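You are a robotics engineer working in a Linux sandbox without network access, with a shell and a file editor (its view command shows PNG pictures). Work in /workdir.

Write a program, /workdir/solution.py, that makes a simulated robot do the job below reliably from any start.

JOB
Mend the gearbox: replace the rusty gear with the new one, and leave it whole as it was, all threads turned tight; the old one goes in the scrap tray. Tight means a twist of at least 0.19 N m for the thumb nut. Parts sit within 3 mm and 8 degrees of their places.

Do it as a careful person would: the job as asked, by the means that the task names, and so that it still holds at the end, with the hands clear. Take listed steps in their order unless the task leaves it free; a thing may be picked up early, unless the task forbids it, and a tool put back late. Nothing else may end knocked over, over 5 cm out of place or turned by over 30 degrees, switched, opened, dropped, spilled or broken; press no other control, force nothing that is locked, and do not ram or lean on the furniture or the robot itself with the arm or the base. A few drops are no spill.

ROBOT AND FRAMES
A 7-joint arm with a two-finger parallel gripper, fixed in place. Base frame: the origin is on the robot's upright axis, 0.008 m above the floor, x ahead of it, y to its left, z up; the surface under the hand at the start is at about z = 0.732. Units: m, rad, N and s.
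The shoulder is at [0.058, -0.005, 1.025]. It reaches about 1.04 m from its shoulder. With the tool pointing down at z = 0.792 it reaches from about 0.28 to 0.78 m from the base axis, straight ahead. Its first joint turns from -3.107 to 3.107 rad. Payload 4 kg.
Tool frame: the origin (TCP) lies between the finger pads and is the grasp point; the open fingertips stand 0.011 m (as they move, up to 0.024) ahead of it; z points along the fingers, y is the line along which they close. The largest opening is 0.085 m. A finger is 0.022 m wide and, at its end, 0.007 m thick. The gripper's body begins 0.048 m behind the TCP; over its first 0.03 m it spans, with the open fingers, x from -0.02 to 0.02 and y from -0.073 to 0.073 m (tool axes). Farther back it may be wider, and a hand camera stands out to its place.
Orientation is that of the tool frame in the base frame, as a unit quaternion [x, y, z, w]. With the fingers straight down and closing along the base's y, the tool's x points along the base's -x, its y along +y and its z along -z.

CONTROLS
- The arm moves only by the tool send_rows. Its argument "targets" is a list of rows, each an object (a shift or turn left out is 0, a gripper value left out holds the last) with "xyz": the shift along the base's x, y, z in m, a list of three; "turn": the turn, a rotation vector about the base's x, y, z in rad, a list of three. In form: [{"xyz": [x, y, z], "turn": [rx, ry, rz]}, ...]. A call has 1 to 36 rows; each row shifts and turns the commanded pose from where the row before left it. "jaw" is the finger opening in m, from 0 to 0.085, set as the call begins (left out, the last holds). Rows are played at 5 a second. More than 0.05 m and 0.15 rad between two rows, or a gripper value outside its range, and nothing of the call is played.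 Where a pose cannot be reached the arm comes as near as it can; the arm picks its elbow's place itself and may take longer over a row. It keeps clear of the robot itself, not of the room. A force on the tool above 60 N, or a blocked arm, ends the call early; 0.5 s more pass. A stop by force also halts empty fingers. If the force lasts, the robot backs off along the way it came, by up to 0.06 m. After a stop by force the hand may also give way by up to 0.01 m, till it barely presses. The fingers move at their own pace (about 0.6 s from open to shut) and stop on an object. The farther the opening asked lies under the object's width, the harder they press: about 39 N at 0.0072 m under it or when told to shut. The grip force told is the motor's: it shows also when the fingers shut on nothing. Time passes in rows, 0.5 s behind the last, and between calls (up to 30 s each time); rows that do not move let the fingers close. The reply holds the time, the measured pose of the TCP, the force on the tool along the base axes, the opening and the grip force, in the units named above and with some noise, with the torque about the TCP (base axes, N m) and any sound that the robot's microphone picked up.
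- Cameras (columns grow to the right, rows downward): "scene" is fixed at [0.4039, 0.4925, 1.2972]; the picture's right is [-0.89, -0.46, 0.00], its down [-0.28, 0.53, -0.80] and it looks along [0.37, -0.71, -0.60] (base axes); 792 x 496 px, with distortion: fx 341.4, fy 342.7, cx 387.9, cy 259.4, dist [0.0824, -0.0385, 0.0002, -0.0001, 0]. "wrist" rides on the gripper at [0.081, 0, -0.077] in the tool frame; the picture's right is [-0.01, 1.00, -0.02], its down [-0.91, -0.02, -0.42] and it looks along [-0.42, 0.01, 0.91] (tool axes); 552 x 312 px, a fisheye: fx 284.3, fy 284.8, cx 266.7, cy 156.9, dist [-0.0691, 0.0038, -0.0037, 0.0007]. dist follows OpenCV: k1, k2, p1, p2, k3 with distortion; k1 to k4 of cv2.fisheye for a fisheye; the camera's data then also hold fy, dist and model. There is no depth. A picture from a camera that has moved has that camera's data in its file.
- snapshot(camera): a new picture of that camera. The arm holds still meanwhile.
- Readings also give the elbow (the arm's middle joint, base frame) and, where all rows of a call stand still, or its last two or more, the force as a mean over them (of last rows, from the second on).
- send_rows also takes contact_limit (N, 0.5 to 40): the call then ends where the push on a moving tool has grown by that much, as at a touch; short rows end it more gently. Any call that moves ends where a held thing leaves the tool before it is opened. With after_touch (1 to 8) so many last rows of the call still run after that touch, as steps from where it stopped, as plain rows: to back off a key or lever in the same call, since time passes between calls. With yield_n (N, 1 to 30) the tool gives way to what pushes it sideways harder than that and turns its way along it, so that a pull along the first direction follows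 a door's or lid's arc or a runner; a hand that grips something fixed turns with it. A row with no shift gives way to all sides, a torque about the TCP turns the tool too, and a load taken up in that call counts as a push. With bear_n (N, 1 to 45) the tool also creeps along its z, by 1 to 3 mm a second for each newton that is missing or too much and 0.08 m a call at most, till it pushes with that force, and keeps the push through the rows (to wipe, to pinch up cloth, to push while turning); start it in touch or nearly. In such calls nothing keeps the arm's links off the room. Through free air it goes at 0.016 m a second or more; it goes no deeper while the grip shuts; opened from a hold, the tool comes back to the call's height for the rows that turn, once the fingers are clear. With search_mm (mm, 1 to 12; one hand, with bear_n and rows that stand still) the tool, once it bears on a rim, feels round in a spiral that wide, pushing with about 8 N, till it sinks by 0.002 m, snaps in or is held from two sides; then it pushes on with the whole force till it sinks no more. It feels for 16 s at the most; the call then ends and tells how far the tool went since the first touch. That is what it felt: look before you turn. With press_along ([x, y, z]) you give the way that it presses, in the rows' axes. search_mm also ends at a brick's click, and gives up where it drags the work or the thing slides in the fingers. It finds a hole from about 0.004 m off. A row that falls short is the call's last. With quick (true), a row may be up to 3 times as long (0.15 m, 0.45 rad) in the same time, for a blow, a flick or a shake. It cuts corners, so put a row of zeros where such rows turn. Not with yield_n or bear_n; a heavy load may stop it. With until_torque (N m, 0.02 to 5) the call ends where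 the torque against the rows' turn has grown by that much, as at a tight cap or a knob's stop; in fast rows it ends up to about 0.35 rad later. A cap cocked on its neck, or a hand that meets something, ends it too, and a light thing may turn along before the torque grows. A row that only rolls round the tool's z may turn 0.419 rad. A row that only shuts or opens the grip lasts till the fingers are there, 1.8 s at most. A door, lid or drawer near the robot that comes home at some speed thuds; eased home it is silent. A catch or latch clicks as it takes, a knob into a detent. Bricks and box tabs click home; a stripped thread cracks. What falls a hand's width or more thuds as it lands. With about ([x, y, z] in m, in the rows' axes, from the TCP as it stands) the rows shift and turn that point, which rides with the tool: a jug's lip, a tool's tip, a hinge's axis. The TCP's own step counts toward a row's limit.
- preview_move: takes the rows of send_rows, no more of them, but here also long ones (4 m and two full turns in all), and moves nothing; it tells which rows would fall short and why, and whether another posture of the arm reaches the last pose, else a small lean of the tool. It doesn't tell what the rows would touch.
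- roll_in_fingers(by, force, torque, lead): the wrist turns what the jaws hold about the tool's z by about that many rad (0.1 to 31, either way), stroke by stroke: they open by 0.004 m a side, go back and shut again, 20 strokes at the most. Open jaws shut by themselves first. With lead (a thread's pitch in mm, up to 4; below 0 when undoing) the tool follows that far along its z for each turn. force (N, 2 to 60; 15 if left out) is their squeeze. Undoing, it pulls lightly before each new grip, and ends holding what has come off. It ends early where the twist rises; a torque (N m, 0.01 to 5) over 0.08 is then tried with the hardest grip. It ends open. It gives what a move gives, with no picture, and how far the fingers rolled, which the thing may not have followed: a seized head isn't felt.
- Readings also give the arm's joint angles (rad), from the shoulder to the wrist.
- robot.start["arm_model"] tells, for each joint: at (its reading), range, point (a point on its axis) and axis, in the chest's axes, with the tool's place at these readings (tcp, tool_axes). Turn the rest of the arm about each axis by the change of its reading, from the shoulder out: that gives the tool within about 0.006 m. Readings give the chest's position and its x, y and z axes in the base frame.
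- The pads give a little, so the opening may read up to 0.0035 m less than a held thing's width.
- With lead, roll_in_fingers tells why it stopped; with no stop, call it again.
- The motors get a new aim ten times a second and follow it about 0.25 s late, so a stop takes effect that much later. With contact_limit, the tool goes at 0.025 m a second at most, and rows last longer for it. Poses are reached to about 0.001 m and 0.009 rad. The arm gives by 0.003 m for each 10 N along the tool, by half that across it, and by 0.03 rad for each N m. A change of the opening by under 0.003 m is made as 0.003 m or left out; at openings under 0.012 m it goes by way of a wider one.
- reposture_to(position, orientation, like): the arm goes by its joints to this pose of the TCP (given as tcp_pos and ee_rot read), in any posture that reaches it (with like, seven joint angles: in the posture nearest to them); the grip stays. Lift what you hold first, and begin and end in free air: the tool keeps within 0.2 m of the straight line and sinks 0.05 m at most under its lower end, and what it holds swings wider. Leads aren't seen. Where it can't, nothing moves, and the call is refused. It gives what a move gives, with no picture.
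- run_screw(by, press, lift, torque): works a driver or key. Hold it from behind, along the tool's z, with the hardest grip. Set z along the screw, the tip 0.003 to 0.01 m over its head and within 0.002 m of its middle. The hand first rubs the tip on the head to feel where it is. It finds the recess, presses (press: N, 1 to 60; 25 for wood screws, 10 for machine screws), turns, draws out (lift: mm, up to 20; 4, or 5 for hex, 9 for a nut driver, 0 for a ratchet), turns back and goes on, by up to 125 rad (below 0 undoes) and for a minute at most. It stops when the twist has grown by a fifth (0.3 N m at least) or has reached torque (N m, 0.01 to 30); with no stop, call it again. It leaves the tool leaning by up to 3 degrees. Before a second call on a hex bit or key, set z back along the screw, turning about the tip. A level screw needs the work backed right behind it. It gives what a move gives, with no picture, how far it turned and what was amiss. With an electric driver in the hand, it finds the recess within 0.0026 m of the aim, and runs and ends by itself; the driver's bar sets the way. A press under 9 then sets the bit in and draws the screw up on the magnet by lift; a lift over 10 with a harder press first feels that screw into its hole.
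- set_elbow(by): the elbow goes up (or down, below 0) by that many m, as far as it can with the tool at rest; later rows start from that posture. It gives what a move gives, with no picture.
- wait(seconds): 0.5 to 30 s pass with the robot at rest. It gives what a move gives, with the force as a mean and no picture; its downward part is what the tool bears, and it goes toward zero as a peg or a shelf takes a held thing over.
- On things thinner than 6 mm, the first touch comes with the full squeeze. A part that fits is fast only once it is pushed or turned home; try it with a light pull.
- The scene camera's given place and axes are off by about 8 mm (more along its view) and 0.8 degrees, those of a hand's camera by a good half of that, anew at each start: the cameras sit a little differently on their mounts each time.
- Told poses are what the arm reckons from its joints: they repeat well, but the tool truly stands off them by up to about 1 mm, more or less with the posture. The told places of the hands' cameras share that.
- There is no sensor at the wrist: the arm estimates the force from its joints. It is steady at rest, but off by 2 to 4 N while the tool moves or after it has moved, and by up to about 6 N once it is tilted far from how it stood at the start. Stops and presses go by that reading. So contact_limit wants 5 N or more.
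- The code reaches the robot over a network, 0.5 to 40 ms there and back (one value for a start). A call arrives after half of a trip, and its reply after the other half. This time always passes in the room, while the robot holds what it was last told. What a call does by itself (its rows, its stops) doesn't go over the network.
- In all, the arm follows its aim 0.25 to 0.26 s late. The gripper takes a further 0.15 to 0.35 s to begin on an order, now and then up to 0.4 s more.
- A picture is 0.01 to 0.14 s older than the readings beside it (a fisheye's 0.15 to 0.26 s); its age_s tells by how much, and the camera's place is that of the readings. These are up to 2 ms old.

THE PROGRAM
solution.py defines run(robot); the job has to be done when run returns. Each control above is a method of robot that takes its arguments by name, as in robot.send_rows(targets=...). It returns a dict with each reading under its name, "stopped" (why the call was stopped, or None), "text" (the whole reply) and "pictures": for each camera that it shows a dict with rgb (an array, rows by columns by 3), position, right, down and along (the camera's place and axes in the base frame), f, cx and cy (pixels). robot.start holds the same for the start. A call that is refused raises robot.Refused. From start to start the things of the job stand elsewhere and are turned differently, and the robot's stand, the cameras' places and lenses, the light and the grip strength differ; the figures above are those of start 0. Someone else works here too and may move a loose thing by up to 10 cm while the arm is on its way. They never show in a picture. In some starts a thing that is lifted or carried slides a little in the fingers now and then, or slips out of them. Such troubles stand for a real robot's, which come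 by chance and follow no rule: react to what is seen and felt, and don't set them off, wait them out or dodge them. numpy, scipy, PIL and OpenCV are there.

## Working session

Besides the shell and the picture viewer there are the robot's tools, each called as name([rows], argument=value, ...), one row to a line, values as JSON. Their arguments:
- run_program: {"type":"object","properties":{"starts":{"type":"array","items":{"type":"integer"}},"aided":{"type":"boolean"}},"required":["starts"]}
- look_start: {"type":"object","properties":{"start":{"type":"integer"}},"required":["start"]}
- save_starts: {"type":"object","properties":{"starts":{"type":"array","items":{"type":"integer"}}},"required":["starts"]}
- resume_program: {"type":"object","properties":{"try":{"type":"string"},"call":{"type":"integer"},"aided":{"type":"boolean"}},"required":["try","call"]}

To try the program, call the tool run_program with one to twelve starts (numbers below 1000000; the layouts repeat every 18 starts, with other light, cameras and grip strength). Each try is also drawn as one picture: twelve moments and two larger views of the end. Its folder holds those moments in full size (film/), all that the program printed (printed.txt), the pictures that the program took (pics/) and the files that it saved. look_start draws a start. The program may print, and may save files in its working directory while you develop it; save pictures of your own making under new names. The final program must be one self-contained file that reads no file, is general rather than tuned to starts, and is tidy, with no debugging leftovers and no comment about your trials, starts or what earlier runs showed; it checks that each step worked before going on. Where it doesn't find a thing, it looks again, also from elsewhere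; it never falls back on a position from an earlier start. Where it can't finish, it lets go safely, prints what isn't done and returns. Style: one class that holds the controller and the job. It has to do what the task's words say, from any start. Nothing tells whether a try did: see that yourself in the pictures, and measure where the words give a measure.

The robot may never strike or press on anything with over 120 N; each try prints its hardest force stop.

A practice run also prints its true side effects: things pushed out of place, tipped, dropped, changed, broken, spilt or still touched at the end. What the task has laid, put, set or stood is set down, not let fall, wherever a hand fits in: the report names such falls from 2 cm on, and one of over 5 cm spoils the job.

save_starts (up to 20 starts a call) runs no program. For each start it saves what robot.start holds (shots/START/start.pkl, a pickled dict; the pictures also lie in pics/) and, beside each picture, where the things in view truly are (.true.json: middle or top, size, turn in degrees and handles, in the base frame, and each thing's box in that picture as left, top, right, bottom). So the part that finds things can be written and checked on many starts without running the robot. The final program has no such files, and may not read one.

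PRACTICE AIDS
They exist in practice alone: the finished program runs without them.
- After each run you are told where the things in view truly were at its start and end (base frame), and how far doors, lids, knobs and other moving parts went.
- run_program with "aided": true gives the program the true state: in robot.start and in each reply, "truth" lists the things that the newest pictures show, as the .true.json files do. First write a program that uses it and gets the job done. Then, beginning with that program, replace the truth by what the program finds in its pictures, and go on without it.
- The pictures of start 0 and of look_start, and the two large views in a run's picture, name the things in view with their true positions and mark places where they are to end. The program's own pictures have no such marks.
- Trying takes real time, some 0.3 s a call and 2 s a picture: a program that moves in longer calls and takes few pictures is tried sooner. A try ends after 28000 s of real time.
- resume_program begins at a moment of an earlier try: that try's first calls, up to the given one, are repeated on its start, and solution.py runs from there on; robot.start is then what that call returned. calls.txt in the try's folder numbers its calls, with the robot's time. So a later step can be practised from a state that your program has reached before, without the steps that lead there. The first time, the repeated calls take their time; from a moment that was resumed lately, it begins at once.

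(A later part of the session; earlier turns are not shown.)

```bash
cd /workdir; cat src/vision.py
```

```text
"""Mends the gearbox: nuts, cover and rod off, rusty gear to the scrap tray, new gear in, all back on.

Everything is found with the wrist camera, by fitting outline models of the parts to edges in its pictures.
Poses are 4 x 4 matrices. A part's frame has z up and its origin at the part's foot. The hand's frame lies at
the TCP, with z pointing back along the fingers and the camera on its -x side.
"""
import itertools
import math
import re
from types import SimpleNamespace as Record

import cv2
import numpy as np
from scipy.spatial.transform import Rotation

MM = 0.001
UP = np.array([0.0, 0.0, 1.0])


# ---------------------------------------------------------------------------------------------------- poses

def frame(at=(0, 0, 0), yaw=0.0, lean=0.0):
    pose = np.eye(4)
    pose[:3, :3] = Rotation.from_euler('ZY', [yaw, lean]).as_matrix()
    pose[:3, 3] = at
    return pose


def nudge(step):
    """The pose for a shift and a rotation vector, given as six numbers."""
    pose = frame(step[:3])
    pose[:3, :3] = Rotation.from_rotvec(step[3:]).as_matrix()
    return pose


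def offset(start, end):
    """The six numbers that nudge one pose into another."""
    pose = np.linalg.inv(start) @ end
    return np.r_[pose[:3, 3], Rotation.from_matrix(pose[:3, :3]).as_rotvec()]


def raised(pose, by):
    return frame(by * UP) @ pose


def turned(pose, pivot, turn):
    """A pose turned about a point by a rotation vector."""
    return nudge(np.r_[pivot, turn]) @ frame(-pivot) @ pose


def placed(pose, points):
    return points @ pose[:3, :3].T + pose[:3, 3]


def placed_each(poses, points):
    return points @ poses[:, :3, :3].transpose(0, 2, 1) + poses[:, None, :3, 3]


def in_batches(function, poses):
    return np.concatenate([function(poses[first:first + 2000]) for first in range(0, len(poses), 2000)])


def yaw_of(pose):
    return math.atan2(-pose[0, 1], pose[1, 1])


def tilt_of(pose):
    return math.acos(np.clip(pose[2, 2], -1, 1))


def wrap(angle):
    return (angle + math.pi) % (2 * math.pi) - math.pi


def apart(a, b):
    """The horizontal distance between two poses."""
    return math.hypot(*(a[:2, 3] - b[:2, 3]))


# ---------------------------------------------------------------------------------------------------- models

def arc(x, radii, height, middle, half):
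    """Level points at the radii from (x, 0), up to an angle to either side of a middle one."""
    return [(x + radius * math.cos(angle), radius * math.sin(angle), height)
            for radius in radii for angle in middle + np.linspace(-half, half, 5)]


def disc(x, y, radius, low, high, edges='t', hole=False):
    """An upright cylinder, in mm. Its edges: top (t), top with dark beyond (d), the same but chamfered (c), top from
    afar (f), bottom (b), bottom from underneath only (u) and bottom except from underneath (s)."""
    angles = np.linspace(0, 2 * math.pi, max(16, round(3.5 * radius)), endpoint=False)
    out = np.c_[np.cos(angles), np.sin(angles)]
    return Record(rim=([x, y] + radius * out) * MM, out=out, low=low * MM, high=high * MM, edges=edges, hole=hole,
                  covers=lambda p: np.hypot(p[..., 0] - x * MM, p[..., 1] - y * MM) < radius * MM)


def box(x0, x1, y0, y1, low, high, edges='t', hole=False):
    """An upright box, in mm."""
    corners = np.array([[x0, y0], [x1, y0], [x1, y1], [x0, y1]], float)
    rim, out = [], []
    for a, b in zip(corners, np.roll(corners, -1, axis=0)):
        length = np.linalg.norm(b - a)
        along, margin = (b - a) / length, min(4, length / 4)
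        for s in np.linspace(margin, length - margin, max(2, round(length / 3.5))):
            rim.append(a + s * along)
            out.append([along[1], -along[0]])
    middle, half = corners.mean(axis=0) * MM, np.ptp(corners, axis=0) / 2 * MM
    return Record(rim=np.array(rim) * MM, out=np.array(out), low=low * MM, high=high * MM, edges=edges, hole=hole,
                  covers=lambda p: (abs(p[..., 0] - middle[0]) < half[0]) & (abs(p[..., 1] - middle[1]) < half[1]))


def teeth(count, radius, high):
    """A gear's teeth, in mm, which show as dark radial lines (l)."""
    angles = (np.arange(count) + 0.5) * 2 * math.pi / count
    radial = np.c_[np.cos(angles), np.sin(angles)]
    return Record(rim=radius * radial * MM, out=radial[:, ::-1] * [-1, 1], low=high * MM, high=high * MM, edges='l',
                  hole=False, covers=lambda p: False)


def model(solids, base=None, lift=0.0, **facts):
    """A part made of solids (a hole cuts those listed before it), maybe standing at lift on a base part."""
    def fills(points):
        local = points - lift * UP
        filled = np.zeros(points.shape[:-1], bool)
        for s in solids:
            here = s.covers(local) & (local[..., 2] > s.low) & (local[..., 2] <= s.high)
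            filled = filled & ~here if s.hole else filled | here
        return filled | base.fills(points) if base else filled

    def summit(points):
        height = np.full(points.shape[:-1], -1.0)
        for s in solids:
            height = np.where(s.covers(points), s.low if s.hole else np.maximum(height, s.high), height)
        return height

    rows = [base.outline] if base else []
    for s in solids:
        for edge in s.edges:
            each = np.ones(len(s.rim))
            rows.append(np.c_[s.rim, each * (lift + (s.low if edge in 'bus' else s.high)), -s.out if s.hole else s.out,
                              0 * each, each * ord(edge), each * (s.high - s.low)])
    outline = np.vstack(rows)
    points, out, facing = outline[:, :3], outline[:, 3:6], np.where(np.isin(outline[:, 6:7], list(b'bus')), -UP, UP)
    bare = (fills(points - 0.2 * MM * (out + facing)) & ~fills(points + 0.6 * MM * out - 0.2 * MM * facing)
            & ~fills(points + 0.4 * MM * (facing - out))) | (outline[:, 6] == ord('l'))
    outline, points, out, facing, kind = outline[bare], points[bare], out[bare], facing[bare], outline[bare, 6]
    hull = np.array([(*point, height) for s in solids if not s.hole for point in s.rim for height in (s.low, s.high)])
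    return Record(fills=fills, summit=summit, hull=hull, outline=outline, points=points, out=out, facing=facing,
                  along=np.cross(facing, out), core=points - 1.4 * MM * (out + facing), wall=outline[:, 7],
                  top=facing[:, 2] > 0, line=kind == ord('l'), rough=kind == ord('f'), dark=np.isin(kind, list(b'dc')), chamfer=kind == ord('c'),
                  under=kind == ord('u'), side=kind == ord('s'), **{'tint': None, 'turns': [0.0], **facts})


def pinch(x, z, back, width, opening, across=None):
    """A way to grip a part, in mm: about a point, with the TCP so far back, on a round face or along a direction."""
    return Record(at=np.array([x, 0, z]) * MM, tcp=np.array([x, 0, z + back]) * MM, back=back * MM, width=width * MM,
                  opening=opening * MM, across=across)


def purple(lab):
    return np.clip((np.minimum(lab[..., 1], lab[..., 1] - 1.5 * lab[..., 2] - 6) - 4) / 10, 0, 1)


def red(lab):
    return np.clip((lab[..., 1] - 0.35 * abs(lab[..., 2] - 15) - 0.2 * lab[..., 0] - 8) / 10, 0, 1)


def grey(lab):
    return np.clip(1.5 - np.hypot(lab[..., 1], lab[..., 2]) / 12, 0, 1) * np.clip((60 - lab[..., 0]) / 30, 0, 1)


TOOTH = math.radians(12)
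STUDS = ((-40, -50), (40, 50))
COVER_SOLIDS = [box(-79, 69, -40, 40, 0, 3.2, 'tb'), disc(5, 0, 16.8, 3, 16), disc(5, 0, 4.6, 16, 19),
                disc(-57, 0, 12, 3, 8.3, ''), disc(-57, 0, 7.2, -1, 8.3, hole=True),
                *[disc(x, y, 11, 0, 3.2, 'tb') for x, y in STUDS],
                *[disc(x, y, 3.5, -1, 3.2, hole=True) for x, y in STUDS]]

# tint: the colour of the face at that height; turns: the yaws to try in a search; room: the free radius that the
# part needs on the table; pinches: the first is for fitting the part, the others for when it has fallen awkwardly.
OPEN_CASE = model([box(-100, 100, -65, 65, 0, 8, 'tb'), box(-79, 69, -39.7, 39.7, 8, 42.5),
                   box(-75.2, 65.2, -36.3, 36.3, 10, 42.5, hole=True), disc(-57, 0, 5.9, 10, 58.6),
                   disc(-57, 0, 12, 10, 27, ''), disc(-20, 0, 4, 10, 39, ''), box(22, 108, -8, 8, 16, 27, ''),
                   *[disc(x, y, 10.5, 8, 42.3) for x, y in STUDS], *[disc(x, y, 2.5, 42, 60.7) for x, y in STUDS]])
SHUT_CASE = model(COVER_SOLIDS, OPEN_CASE, 42.5 * MM, tint=purple, face=45.7 * MM, turns=np.radians(range(0, 360, 4)))
COVER = model(COVER_SOLIDS, tint=purple, face=3.2 * MM, turns=np.radians(range(0, 360, 3)), room=0.1,
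              pinches=[pinch(5, 11, 19.5, 33.2, 48)])
NUT = model([disc(0, 0, 7, 0, 6, 's'), disc(0, 0, 13, 6, 15, 'tb'), disc(0, 0, 3.2, 0, 15, 'db', hole=True)],
            room=0.055, pinches=[pinch(0, 10.5, 16.5, 25.4, 36)])
ROD = model([disc(0, 0, 20, 0, 8, 'tb'), box(15, 42, -4.5, 4.5, 0, 8), disc(46, 0, 8.6, 0, 8, 'tb'),
             disc(0, 0, 16, -1, 8, hole=True), disc(46, 0, 4.7, -1, 8, hole=True)],
            turns=np.radians(range(0, 360, 4)), room=0.075,
            pinches=[pinch(0, 4, 21, 39.6, 44), pinch(0, 4, 21, 39.6, 52), pinch(46, 4, 22, 17, 27),
                     pinch(0, 4, 24, 8, 26, UP), pinch(17.3, 4, 13, 74.5, 84, np.array([1.0, 0, 0]))])
GEAR = model([disc(0, 0, 25.5, 0, 7, 'f'), disc(0, 0, 24, 0, 8, ''), disc(0, 0, 24, -0.5, 0, 'u'), teeth(30, 26.7, 4.5),
              disc(6, 0, 14.7, 8, 16.9, 'c'), disc(6, 0, 13.7, 8, 17.9, ''), disc(0, 0, 6.7, -0.5, 17.9, 'du', hole=True)],
             tint=grey, face=7 * MM, turns=np.radians(range(0, 360, 15)), room=0.06,
             pinches=[pinch(6, 13.5, 20, 30.1, 38), pinch(0, 4, 18, 53, 66)])
RUSTY_GEAR = model([disc(0, 0, 25.5, 0, 7, 'f'), disc(0, 0, 24, 0, 8), disc(0, 0, 24, -0.5, 0, 'u'),
                    disc(6, 0, 15, 8, 17.9), disc(0, 0, 6.45, -0.5, 17.9, 'tu', hole=True)],
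                   turns=GEAR.turns, room=GEAR.room, pinches=GEAR.pinches)
WASHER = model([disc(0, 0, 15, 0, 3, 'tb'), disc(0, 0, 4.4, 0, 3, hole=True)], room=0.055,
               pinches=[pinch(0, 2, 22, 29.8, 38)])
BUSH = model([disc(0, 0, 6.4, 0, 20, 'tb'), disc(0, 0, 4.4, 0, 20, 'tb', hole=True)], room=0.05,
             pinches=[pinch(0, 10, 20, 12.4, 24)])
TRAY = model([box(-54.8, 54.8, -54.8, 54.8, 0, 25, 'tb'), box(-52, 52, -52, 52, 3, 25, '', hole=True)], tint=red,
             face=3 * MM, turns=np.radians(range(0, 90, 4)))


def fingertip(opening):
    """How far the fingertips stand ahead of the TCP."""
    return np.interp(opening / MM, [8, 26, 36, 56, 70, 85], [25, 24.4, 23.6, 20.5, 17, 11.5]) * MM


# ---------------------------------------------------------------------------------------------------- pictures

def make_view(picture, hand, opening):
    """A wrist picture with the told poses of the camera and the hand."""
    eye = frame(picture['position'])
    eye[:3, :3] = Rotation.from_matrix(np.array([picture[k] for k in ('right', 'down', 'along')]).T).as_matrix()
    rgb = np.asarray(picture['rgb'], np.float32) / 255
    lab = cv2.cvtColor(rgb, cv2.COLOR_RGB2Lab)
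    return Record(rgb=rgb, lab=lab, eye=eye, hand=hand, opening=opening, dist=np.array(picture['dist']),
                  focal=np.array([picture['f'], picture['fy']]), centre=np.array([picture['cx'], picture['cy']]))


def project(view, mount, points):
    """Fisheye pixels of points. The mount takes the camera's told pose to its true one."""
    eye = view.eye @ mount
    local = (points - eye[:3, 3]) @ eye[:3, :3]
    radial = np.maximum(np.hypot(local[..., 0], local[..., 1]), 1e-9)
    angle = np.arctan2(radial, local[..., 2])
    bent = np.where(angle < 1.3, angle * np.polyval([*view.dist[::-1], 1], angle ** 2), 10)
    return view.centre + view.focal * (bent / radial)[..., None] * local[..., :2]


def sample(image, pixels, how=cv2.INTER_LINEAR):
    pixels = pixels.astype(np.float32)
    return cv2.remap(image, pixels[..., 0], pixels[..., 1], how)


def clear_pixels(view, mount):
    """1 where the picture shows the room, 0 at its rim and on the fingers."""
    mask = np.zeros(view.lab.shape[:2], np.float32)
    cv2.circle(mask, tuple(view.centre.round().astype(int).tolist()), 275, 1, -1)
    mask[:3] = mask[-3:] = mask[:, :3] = mask[:, -3:] = 0
    half, tip = view.opening / 2 / MM, -fingertip(view.opening) / MM
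    for side in (-1, 1):
        for depth, inner, outer, low, high in ((12, -0.5, 9, -1, 38), (12, 6, 16, 12, 45), (19, 8, 55, 40, 60)):
            corners = itertools.product((-depth, depth), (side * (half + inner), side * (half + outer)),
                                        (tip + low, tip + high))
            pixels = project(view, mount, placed(view.hand, np.array(list(corners)) * MM))
            cv2.fillConvexPoly(mask, cv2.convexHull(pixels.round().astype(np.int32)), 0)
    return mask


def grain(lab, blur):
    """Edge direction at each pixel, as a vector of twice its angle that is shorter for faint edges."""
    lab = lab * np.float32([1, 1.5, 1.5])
    gx, gy = cv2.Sobel(lab, -1, 1, 0, scale=1 / 8), cv2.Sobel(lab, -1, 0, 1, scale=1 / 8)
    xx, yy, xy = (gx * gx).sum(-1), (gy * gy).sum(-1), (gx * gy).sum(-1)
    return cv2.GaussianBlur(np.dstack([xx - yy, 2 * xy]) / (xx + yy + 6)[..., None], (0, 0), blur)


def curved(lab):
    """0 where the pixels lie on long straight edges, else 1."""
    field, pixels = grain(lab, 2.0), np.dstack(np.meshgrid(*map(np.arange, lab.shape[1::-1])))
    angle, strength = np.arctan2(field[..., 1], field[..., 0]) / 2, (field ** 2).sum(-1) + 1e-4
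    along = np.dstack([-np.sin(angle), np.cos(angle)])
    runs_on = [np.min([(sample(field, pixels + sign * reach * along) * field).sum(-1) for reach in (12, 24, 36)], axis=0)
               for sign in (-1, 1)]
    return np.clip(1.5 - 2.5 * np.max(runs_on, axis=0) / strength, 0, 1)


def likeness(view, colours):
    """From 0 to 1, how much commoner each pixel's hue is among the colours than in the picture."""
    def hues(rgb):
        log = np.log(rgb + 0.03)
        return ((log[..., ::2] - log[..., 1:2]) * 25 + 50).clip(0, 99).astype(int) @ [100, 1]

    def shares(bins, blur):
        return cv2.GaussianBlur(np.bincount(bins.ravel(), minlength=10000).reshape(100, 100) / bins.size, (0, 0), blur)

    pixels = hues(cv2.GaussianBlur(view.rgb, (0, 0), 0.8))
    own, common = shares(hues(colours), 2.5).ravel()[pixels], shares(pixels, 0.8).ravel()[pixels]
    return (own / (own + common)).astype(np.float32)


def brassy(view, mount, pose, points, plain):
    """The share of some points that look like brass, dull or glaring, beside plain ones; all in mm from the pose."""
    colours, reference = (sample(view.lab, project(view, mount, placed(pose, np.array(p) * MM))[None])[0]
                          for p in (points, plain))
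    lighter, _, yellower = (colours - np.median(reference, axis=0)).T
    return ((lighter > 15) | (yellower > np.where(lighter > -8, 6, 12))).mean()


def doubled(direction):
    x, y = direction[..., 0], direction[..., 1]
    return np.stack([x * x - y * y, 2 * x * y], -1) / (x * x + y * y + 1e-30)[..., None]
< truncated lines 301-321 >
...[..., None]
        return (total / weights).astype(np.float32)

    heights = np.where(part.top & ~part.line, (part.points[:, 2] / 0.003).round(), -1)
    levels = [heights == h for h in np.unique(heights) if h >= 0]
    fields = [from_above(part.points[level, 2].mean(), lambda lab: grain(lab, 0.6)) for level in levels]
    tint = from_above(part.face, lambda lab: part.tint(lab)[..., None])[..., 0] if part.tint else None
    best, best_yaw = np.full(grid.shape[:2], -1.0), np.zeros(grid.shape[:2])
    for yaw in part.turns if turns is None else turns:
        score, turn = 0, frame(yaw=yaw)
        for level, field in zip(levels, fields):
            kernel = np.zeros((*window.shape[:2], 2), np.float32)
            x, y = (placed(turn, part.points[level])[:, :2] / cell).round().astype(int).T + middle
            np.add.at(kernel, (y, x), doubled(placed(turn, part.out[level])) / (heights >= 0).sum())
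            score = score + sum(cv2.filter2D(field[..., k], -1, kernel[..., k]) for k in (0, 1))
        if part.tint:
            face = part.fills(placed(turn.T, window) + (part.face - 0.2 * MM) * UP).astype(np.float32)
            fringe = cv2.dilate(face, np.ones((3, 3)), iterations=round(0.012 / cell)) - face
            score = score + 0.5 * cv2.filter2D(tint, -1, face / face.sum() - fringe / fringe.sum())
        best_yaw[score > best] = yaw
        best = np.maximum(best, score)
    best[abs(grid - centre).max(-1) > span] = -1
    found = []
    while len(found) < count and best.max() > 0:
        peak = np.unravel_index(best.argmax(), best.shape)
        found.append(frame(grid[peak], best_yaw[peak]))
        best[np.linalg.norm(grid - grid[peak], axis=-1) < 0.015] = -1
    return found


def visible(part, view, mount, pose, others):
    """Which points of a part's outline a picture shows as edges of their own."""
    points, eye = placed(pose, part.points), (view.eye @ mount)[:3, 3]
    out, facing = part.out @ pose[:3, :3].T, part.facing @ pose[:3, :3].T
    distance = np.linalg.norm(eye - points, axis=1)
    rays = (eye - points) / distance[:, None]
    wall = (out * rays).sum(1) * part.wall / distance * view.focal[0]
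    face = (facing * rays).sum(1)
    shown = np.where(face > 0, (wall < 0.3) | (wall > 4) | part.dark, (wall > 0.3) & ~part.under)
    shown &= ~part.rough & ~(part.side & (face > 0.6))
    shown &= sample(clear_pixels(view, mount), project(view, mount, points)[None])[0] > 0.99
    steps = np.r_[0.8, np.arange(2, 12, 1.5), np.arange(12, 100, 2.5)][:, None] * MM
    sight = (points + 0.3 * MM * (out + facing))[:, None] + rays[:, None] * steps
    for body, where in [(part, pose), *others]:
        shown &= ~body.fills(placed(np.linalg.inv(where), sight)).any(1)
    return shown


def image_normals(part, view, mount, pose, shown):
    pixels = project(view, mount, placed(pose, part.points[shown]))
    along = project(view, mount, placed(pose, part.points[shown] + 0.1 * MM * part.along[shown])) - pixels
    along /= np.linalg.norm(along, axis=-1, keepdims=True) + 1e-12
    return pixels, along[:, ::-1] * [-1, 1]


def match(part, view, mount, pose, shown, reach):
    """Finds, within reach pixels across each shown outline point, the edge that belongs to it."""
    pixels, normals = image_normals(part, view, mount, pose, shown)
    across = np.arange(-reach - 2.5, reach + 2.6, 0.5)
    stride = np.where(part.line[shown], 1.1 * MM * view.focal[0] / np.linalg.norm((view.eye - pose)[:3, 3]), 1)
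    line = pixels[:, None] + across[:, None] * (stride[:, None] * normals)[:, None]
    profile = sum(sample(view.lab, line + k * normals[:, None, ::-1] * [1, -1], cv2.INTER_CUBIC) for k in (-1, 0, 1))
    change = (profile[:, 6:-2] - profile[:, 2:-6]) * [1, 1.5, 1.5] / 6
    slope = np.linalg.norm(change, axis=-1) * ~(part.dark[shown, None] & (change[..., 0] > 0))
    trough = np.maximum(profile[:, 8:, 0] + profile[:, :-8, 0] - 2 * profile[:, 4:-4, 0], 0) / 8
    signal = np.where(part.line[shown, None], trough, slope)
    before, here, after, across = signal[:, :-2], signal[:, 1:-1], signal[:, 2:], across[5:-5]
    merit = ((here >= before) & (here > after)) * np.minimum(here, 8 + 0.2 * here) * np.exp(-0.5 * (across / reach) ** 2)
    pick = np.arange(len(pixels)), merit.argmax(1)
    curve = np.minimum(before[pick] - 2 * here[pick] + after[pick], -1e-6)
    strength = np.where(merit[pick] > 0, here[pick], 0)
    miss = np.where(strength > 0, across[pick[1]] + 0.25 * (before[pick] - after[pick]) / curve, 0)
    chamfer = part.chamfer[shown] & (strength > 2)
    if chamfer.sum() > 12:
        miss[chamfer] -= np.linalg.lstsq(np.c_[normals, np.ones(len(miss))][chamfer], miss[chamfer], rcond=0.2)[0][2]
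    return Record(view=view, points=part.points[shown], pixels=pixels + (miss * stride)[:, None] * normals,
                  normals=normals, weights=np.clip(strength / 6, 0, 1) / np.hypot(1, 4 * miss / reach),
                  hits=(strength > 2) & (abs(miss) < 1))


def solve(matches, anchor, spread, pose, mount, mount_spread=None):
    """One least-squares step for a pose, known to the spread about the anchor, and maybe for the mount."""
    def unpack(x):
        return anchor @ nudge(x[:6]), mount if mount_spread is None else nudge(x[6:])

    def misses(x):
        where, camera = unpack(x)
        return np.concatenate([((project(m.view, camera, placed(where, m.points)) - m.pixels) * m.normals).sum(1)
                               * m.weights for m in matches] + [x / spreads])

    x, spreads = offset(anchor, pose), np.array(spread, float)
    if mount_spread is not None:
        x, spreads = np.r_[x, offset(np.eye(4), mount)], np.r_[spreads, mount_spread]
    now = misses(x)
    slopes = np.array([misses(x + 1e-6 * unit) - now for unit in np.eye(len(x))]).T / 1e-6
    return unpack(x - np.linalg.lstsq(slopes, now, rcond=None)[0])


def fit(part, views, mount, anchor, spread, others=(), reaches=(6, 5, 4, 3, 3, 3, 2, 2), mount_spread=None, least=0.0):
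    """Refines a pose on the pictures' edges. Its quality is the share of the shown outline that lies on edges, where
    at least so much of the outline counts as shown."""
    pose, hits = anchor, np.zeros(0)
    for k, reach in enumerate(reaches):
        if k % 3 == 0:
            shown = [visible(part, view, mount, pose, others) & ~(part.line & (reach > 3)) for view in views]
        matches = [match(part, view, mount, pose, s, reach) for view, s in zip(views, shown) if s.any()]
        if not matches:
            break
        pose, mount = solve(matches, anchor, spread, pose, mount, mount_spread)
        hits = np.concatenate([m.hits for m in matches])
    return Record(pose=pose, mount=mount, quality=hits.sum() / max(len(hits), 30, len(views) * least * len(part.points)))


def agreement(part, views, mount, poses, blur):
    """For each of many poses, how well the part's outline agrees with the pictures' edges."""
    some = np.flatnonzero(~part.line)[::max(1, round(len(part.points) / 50))]
    points, along, scores = part.points[some], part.along[some], 0

    def score(batch):
        rays = (view.eye[:3, 3] - batch[:, None, :3, 3]) @ batch[:, :3, :3] - points
        shown = ((rays * part.out[some]).sum(-1) > 0) & ~part.under[some] | ((rays[..., 2] > 0) == part.top[some])
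        pixels, ahead = (project(view, mount, placed_each(batch, p)) for p in (points, points + 0.1 * MM * along))
        return -((sample(field, pixels) * doubled(ahead - pixels)).sum(-1) * shown).sum(1)

    for view in views:
        mask = clear_pixels(view, mount) * (1 if part is COVER else curved(view.lab))
        field = grain(view.lab, blur) * mask[..., None]
        scores = scores + in_batches(score, poses)
    return scores


def coloured(part, views, mount, poses):
    """For each of many poses, from 0 to 1, how far the part lies on pixels that are like it."""
    core, shares = part.core[::len(part.core) // 16], 0

    def share(batch):
        return sample(like_and_seen, project(view, mount, placed_each(batch, core))).mean(1)

    for view in views:
        clear = clear_pixels(view, mount)
        like_and_seen = np.dstack([view.like * clear, clear])
        shares = shares + in_batches(share, poses)
    return shares[:, 0] / np.maximum(shares[:, 1], len(views) / 2)


def spread(level, height, tilt, yaw):
    """How well a pose is known beforehand, from mm and degrees."""
    return np.r_[np.array([level, level, height]) * MM, np.radians([tilt, tilt, yaw])]


def best_of(fits):
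    return max(fits, key=lambda f: f.quality, default=Record(pose=np.eye(4), quality=0))


def resting(part, views, mount, guess, others, table):
    """The pose of a loose part near a guess: upright, unless it clearly leans."""
    if tilt_of(guess) > 0.35:
        return fit(part, views, mount, guess, spread(1.5, 1.5, 3, 3), others)
    upright, height = frame(guess[:3, 3], yaw_of(guess)), 4 if part is GEAR and guess[2, 3] > table + 3 * MM else 0.7
    flat = best_of(fit(part, views, mount, upright @ frame(yaw=turn), spread(3, height, 0.05, 10), others)
                   for turn in (0, -TOOTH, TOOTH)[:len(part.turns)])
    if not 0.2 < flat.quality < 0.9:
        return flat
    top = placed(flat.pose, part.points[:, 2].max() * UP)
    leans = [turned(flat.pose, top, 0.17 * np.array([math.cos(a), math.sin(a), 0])) for a in np.arange(6) * math.pi / 3]
    leaning = best_of(fit(part, views, mount, pose, spread(3, 4, 5, 10), others) for pose in [guess, *leans])
    return leaning if leaning.quality > flat.quality + 0.08 and tilt_of(leaning.pose) > 0.06 else flat


def relief(bodies, centre):
    """A function that tells the height of the table, or of the bodies on it, under points near a centre."""
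    cell = 1.5 * MM
    grid = level_grid(centre, 0.3, cell)
    heights = np.max([grid[..., 2]] + [pose[2, 3] + body.summit(placed(np.linalg.inv(pose), grid))
                                       for body, pose in bodies], axis=0)

    def ground(points):
        cells = ((points - grid[0, 0]) / cell).round().astype(int).clip(0, len(grid) - 1)
        return heights[cells[..., 1], cells[..., 0]]
    return ground


def has_room(part, pose, others, table):
    """Whether a part could be at a pose without sinking into the table or other bodies."""
    core = placed(pose, part.core)
    sunk = [core[:, 2] < table - MM] + [body.fills(placed(np.linalg.inv(where), core)) for body, where in others]
    return np.any(sunk, axis=0).mean() < 0.15


def tumbled(part, views, mount, guess, ground):
    """Likely poses of a part that fell about a guess and may lie any way up, by a random search that narrows."""
    random, middle, back = np.random.default_rng(0), frame(part.pinches[0].at), frame(-part.pinches[0].at)
    poses, core = (guess @ middle)[None], part.core[::3] - middle[:3, 3]

    def support(batch):
        points = placed_each(batch, core)
        heights = ground(points)
        lowest = np.arange(len(batch)), (heights - points[..., 2]).argmax(1)
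        return np.c_[heights[lowest], heights[lowest] - points[lowest][:, 2] + MM]

    for count, shift, turn, blur, keep in ((150000, 0.1, 2.0, 2.5, 400), (60000, 0.006, 1.0, 1.8, 100),
                                           (30000, 0.003, 0.4, 1.2, 30), (15000, 0.0015, 0.15, 1.0, 12)):
        poses = poses[np.arange(count) % len(poses)]
        steps = random.normal(size=(2, count, 3)) * random.uniform(0.05, 1, (2, count, 1))
        poses[:, :3, 3] += shift * steps[0] * [1, 1, min(1, 0.02 / shift)]
        poses[:, :3, :3] = Rotation.from_rotvec(turn * steps[1]).as_matrix() @ poses[:, :3, :3]
        under, sunk = in_batches(support, poses).T
        poses[:, 2, 3] += np.where((random.random(count) < 0.6) | (sunk > 0) & (shift > 0.01), sunk, 0)
        steady = np.exp((under - poses[:, 2, 3]) / 0.1)
        merit = steady * coloured(part, views, mount, poses @ back).clip(0, 0.8) ** 2
        likely = np.argsort(-merit)[:min(count // 2, 40000)]
        merit = merit[likely] * agreement(part, views, mount, poses[likely] @ back, blur)
        poses = poses[likely[np.argsort(-merit)[:count // 10]]]
        kinds = np.c_[poses[:, :2, 3] / 0.012, poses[:, :3, 2] / 0.7, poses[:, :3, 0] * (len(part.turns) > 1)].round()
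        poses = poses[np.sort(np.unique(kinds, axis=0, return_index=True)[1])[:keep]]
    return poses @ back


MOUNT_SPREAD = np.r_[[4 * MM] * 3, [0.005] * 3]


def calibrate(views, guess):
    """The shut case's pose and the camera's mount, from pictures taken all round the hand's axis."""
    def settle(view, about, heights, flips):
        turns = [yaw_of(about) + flip + math.radians(d) for flip in flips for d in range(-6, 7, 2)]
        fits = [fit(SHUT_CASE, [view], np.eye(4), start, spread(10, 10, 1, 5)) for height in heights
                for start in sweep(SHUT_CASE, [view], np.eye(4), about[:3, 3] + height * UP, 0.04, 0.002, turns)]
        return best_of(fits)

    first = settle(views[0], guess, np.arange(-0.032, 0.033, 0.008), (0, math.pi))
    alone = [settle(view, first.pose, (-0.003, 0.003), (0,)) for view in views]
    best = max(alone, key=lambda f: f.quality)
    pose = anchor = frame(best.pose[:3, 3], yaw_of(best.pose))
    mount, loose = np.eye(4), spread(20, 10, 0.01, 10)
    matches = [match(SHUT_CASE, view, mount, f.pose, visible(SHUT_CASE, view, mount, f.pose, ()), 2)
               for view, f in zip(views, alone) if f.quality > 0.8 * best.quality > 0]
    for _ in range(3 if matches else 0):
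        pose, mount = solve(matches, anchor, loose, pose, mount, MOUNT_SPREAD)
    return fit(SHUT_CASE, views, mount, pose, loose, mount_spread=MOUNT_SPREAD)


def bare_table(views, mount, centre, span, cell):
    """A level grid about the case, and where on it the pictures show the table's own colour, unbroken."""
    grid = level_grid(centre, span, cell)
    ring = abs(np.linalg.norm(grid - centre, axis=-1) - 0.17) < 0.05
    total, weights = 0, 1e-9
    for view in views:
        pixels = project(view, mount, grid)
        seen = cv2.erode(sample(clear_pixels(view, mount), pixels), np.ones((3, 3))) > 0.99
        if (seen & ring).sum() < 0.15 * ring.sum():
            continue
        colour = np.log(sample(cv2.GaussianBlur(view.rgb, (0, 0), 2), pixels) + 0.03)
        light = colour.mean(-1, keepdims=True)
        colour = np.dstack([(colour - light) / 0.13, light / 0.6])
        odd = np.linalg.norm(colour - np.median(colour[seen & ring], axis=0), axis=-1)
        odd += np.hypot(*np.gradient(light[..., 0])) / 0.15
        ray = view.eye[:3, 3] - grid
        weight = seen * (ray[..., 2] / (ray ** 2).sum(-1)) ** 4
        total, weights = total + weight * np.minimum(odd, 3), weights + weight
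    bare = ((total / weights < 1.3) & (weights > 1e-6)).astype(np.uint8)
    labels = cv2.connectedComponents(cv2.morphologyEx(bare, cv2.MORPH_OPEN, np.ones((3, 3))), connectivity=4)[1]
    return grid, np.isin(labels, np.nonzero(np.bincount(labels[ring]) > 0.1 * ring.sum())[0]) & (labels > 0)
```

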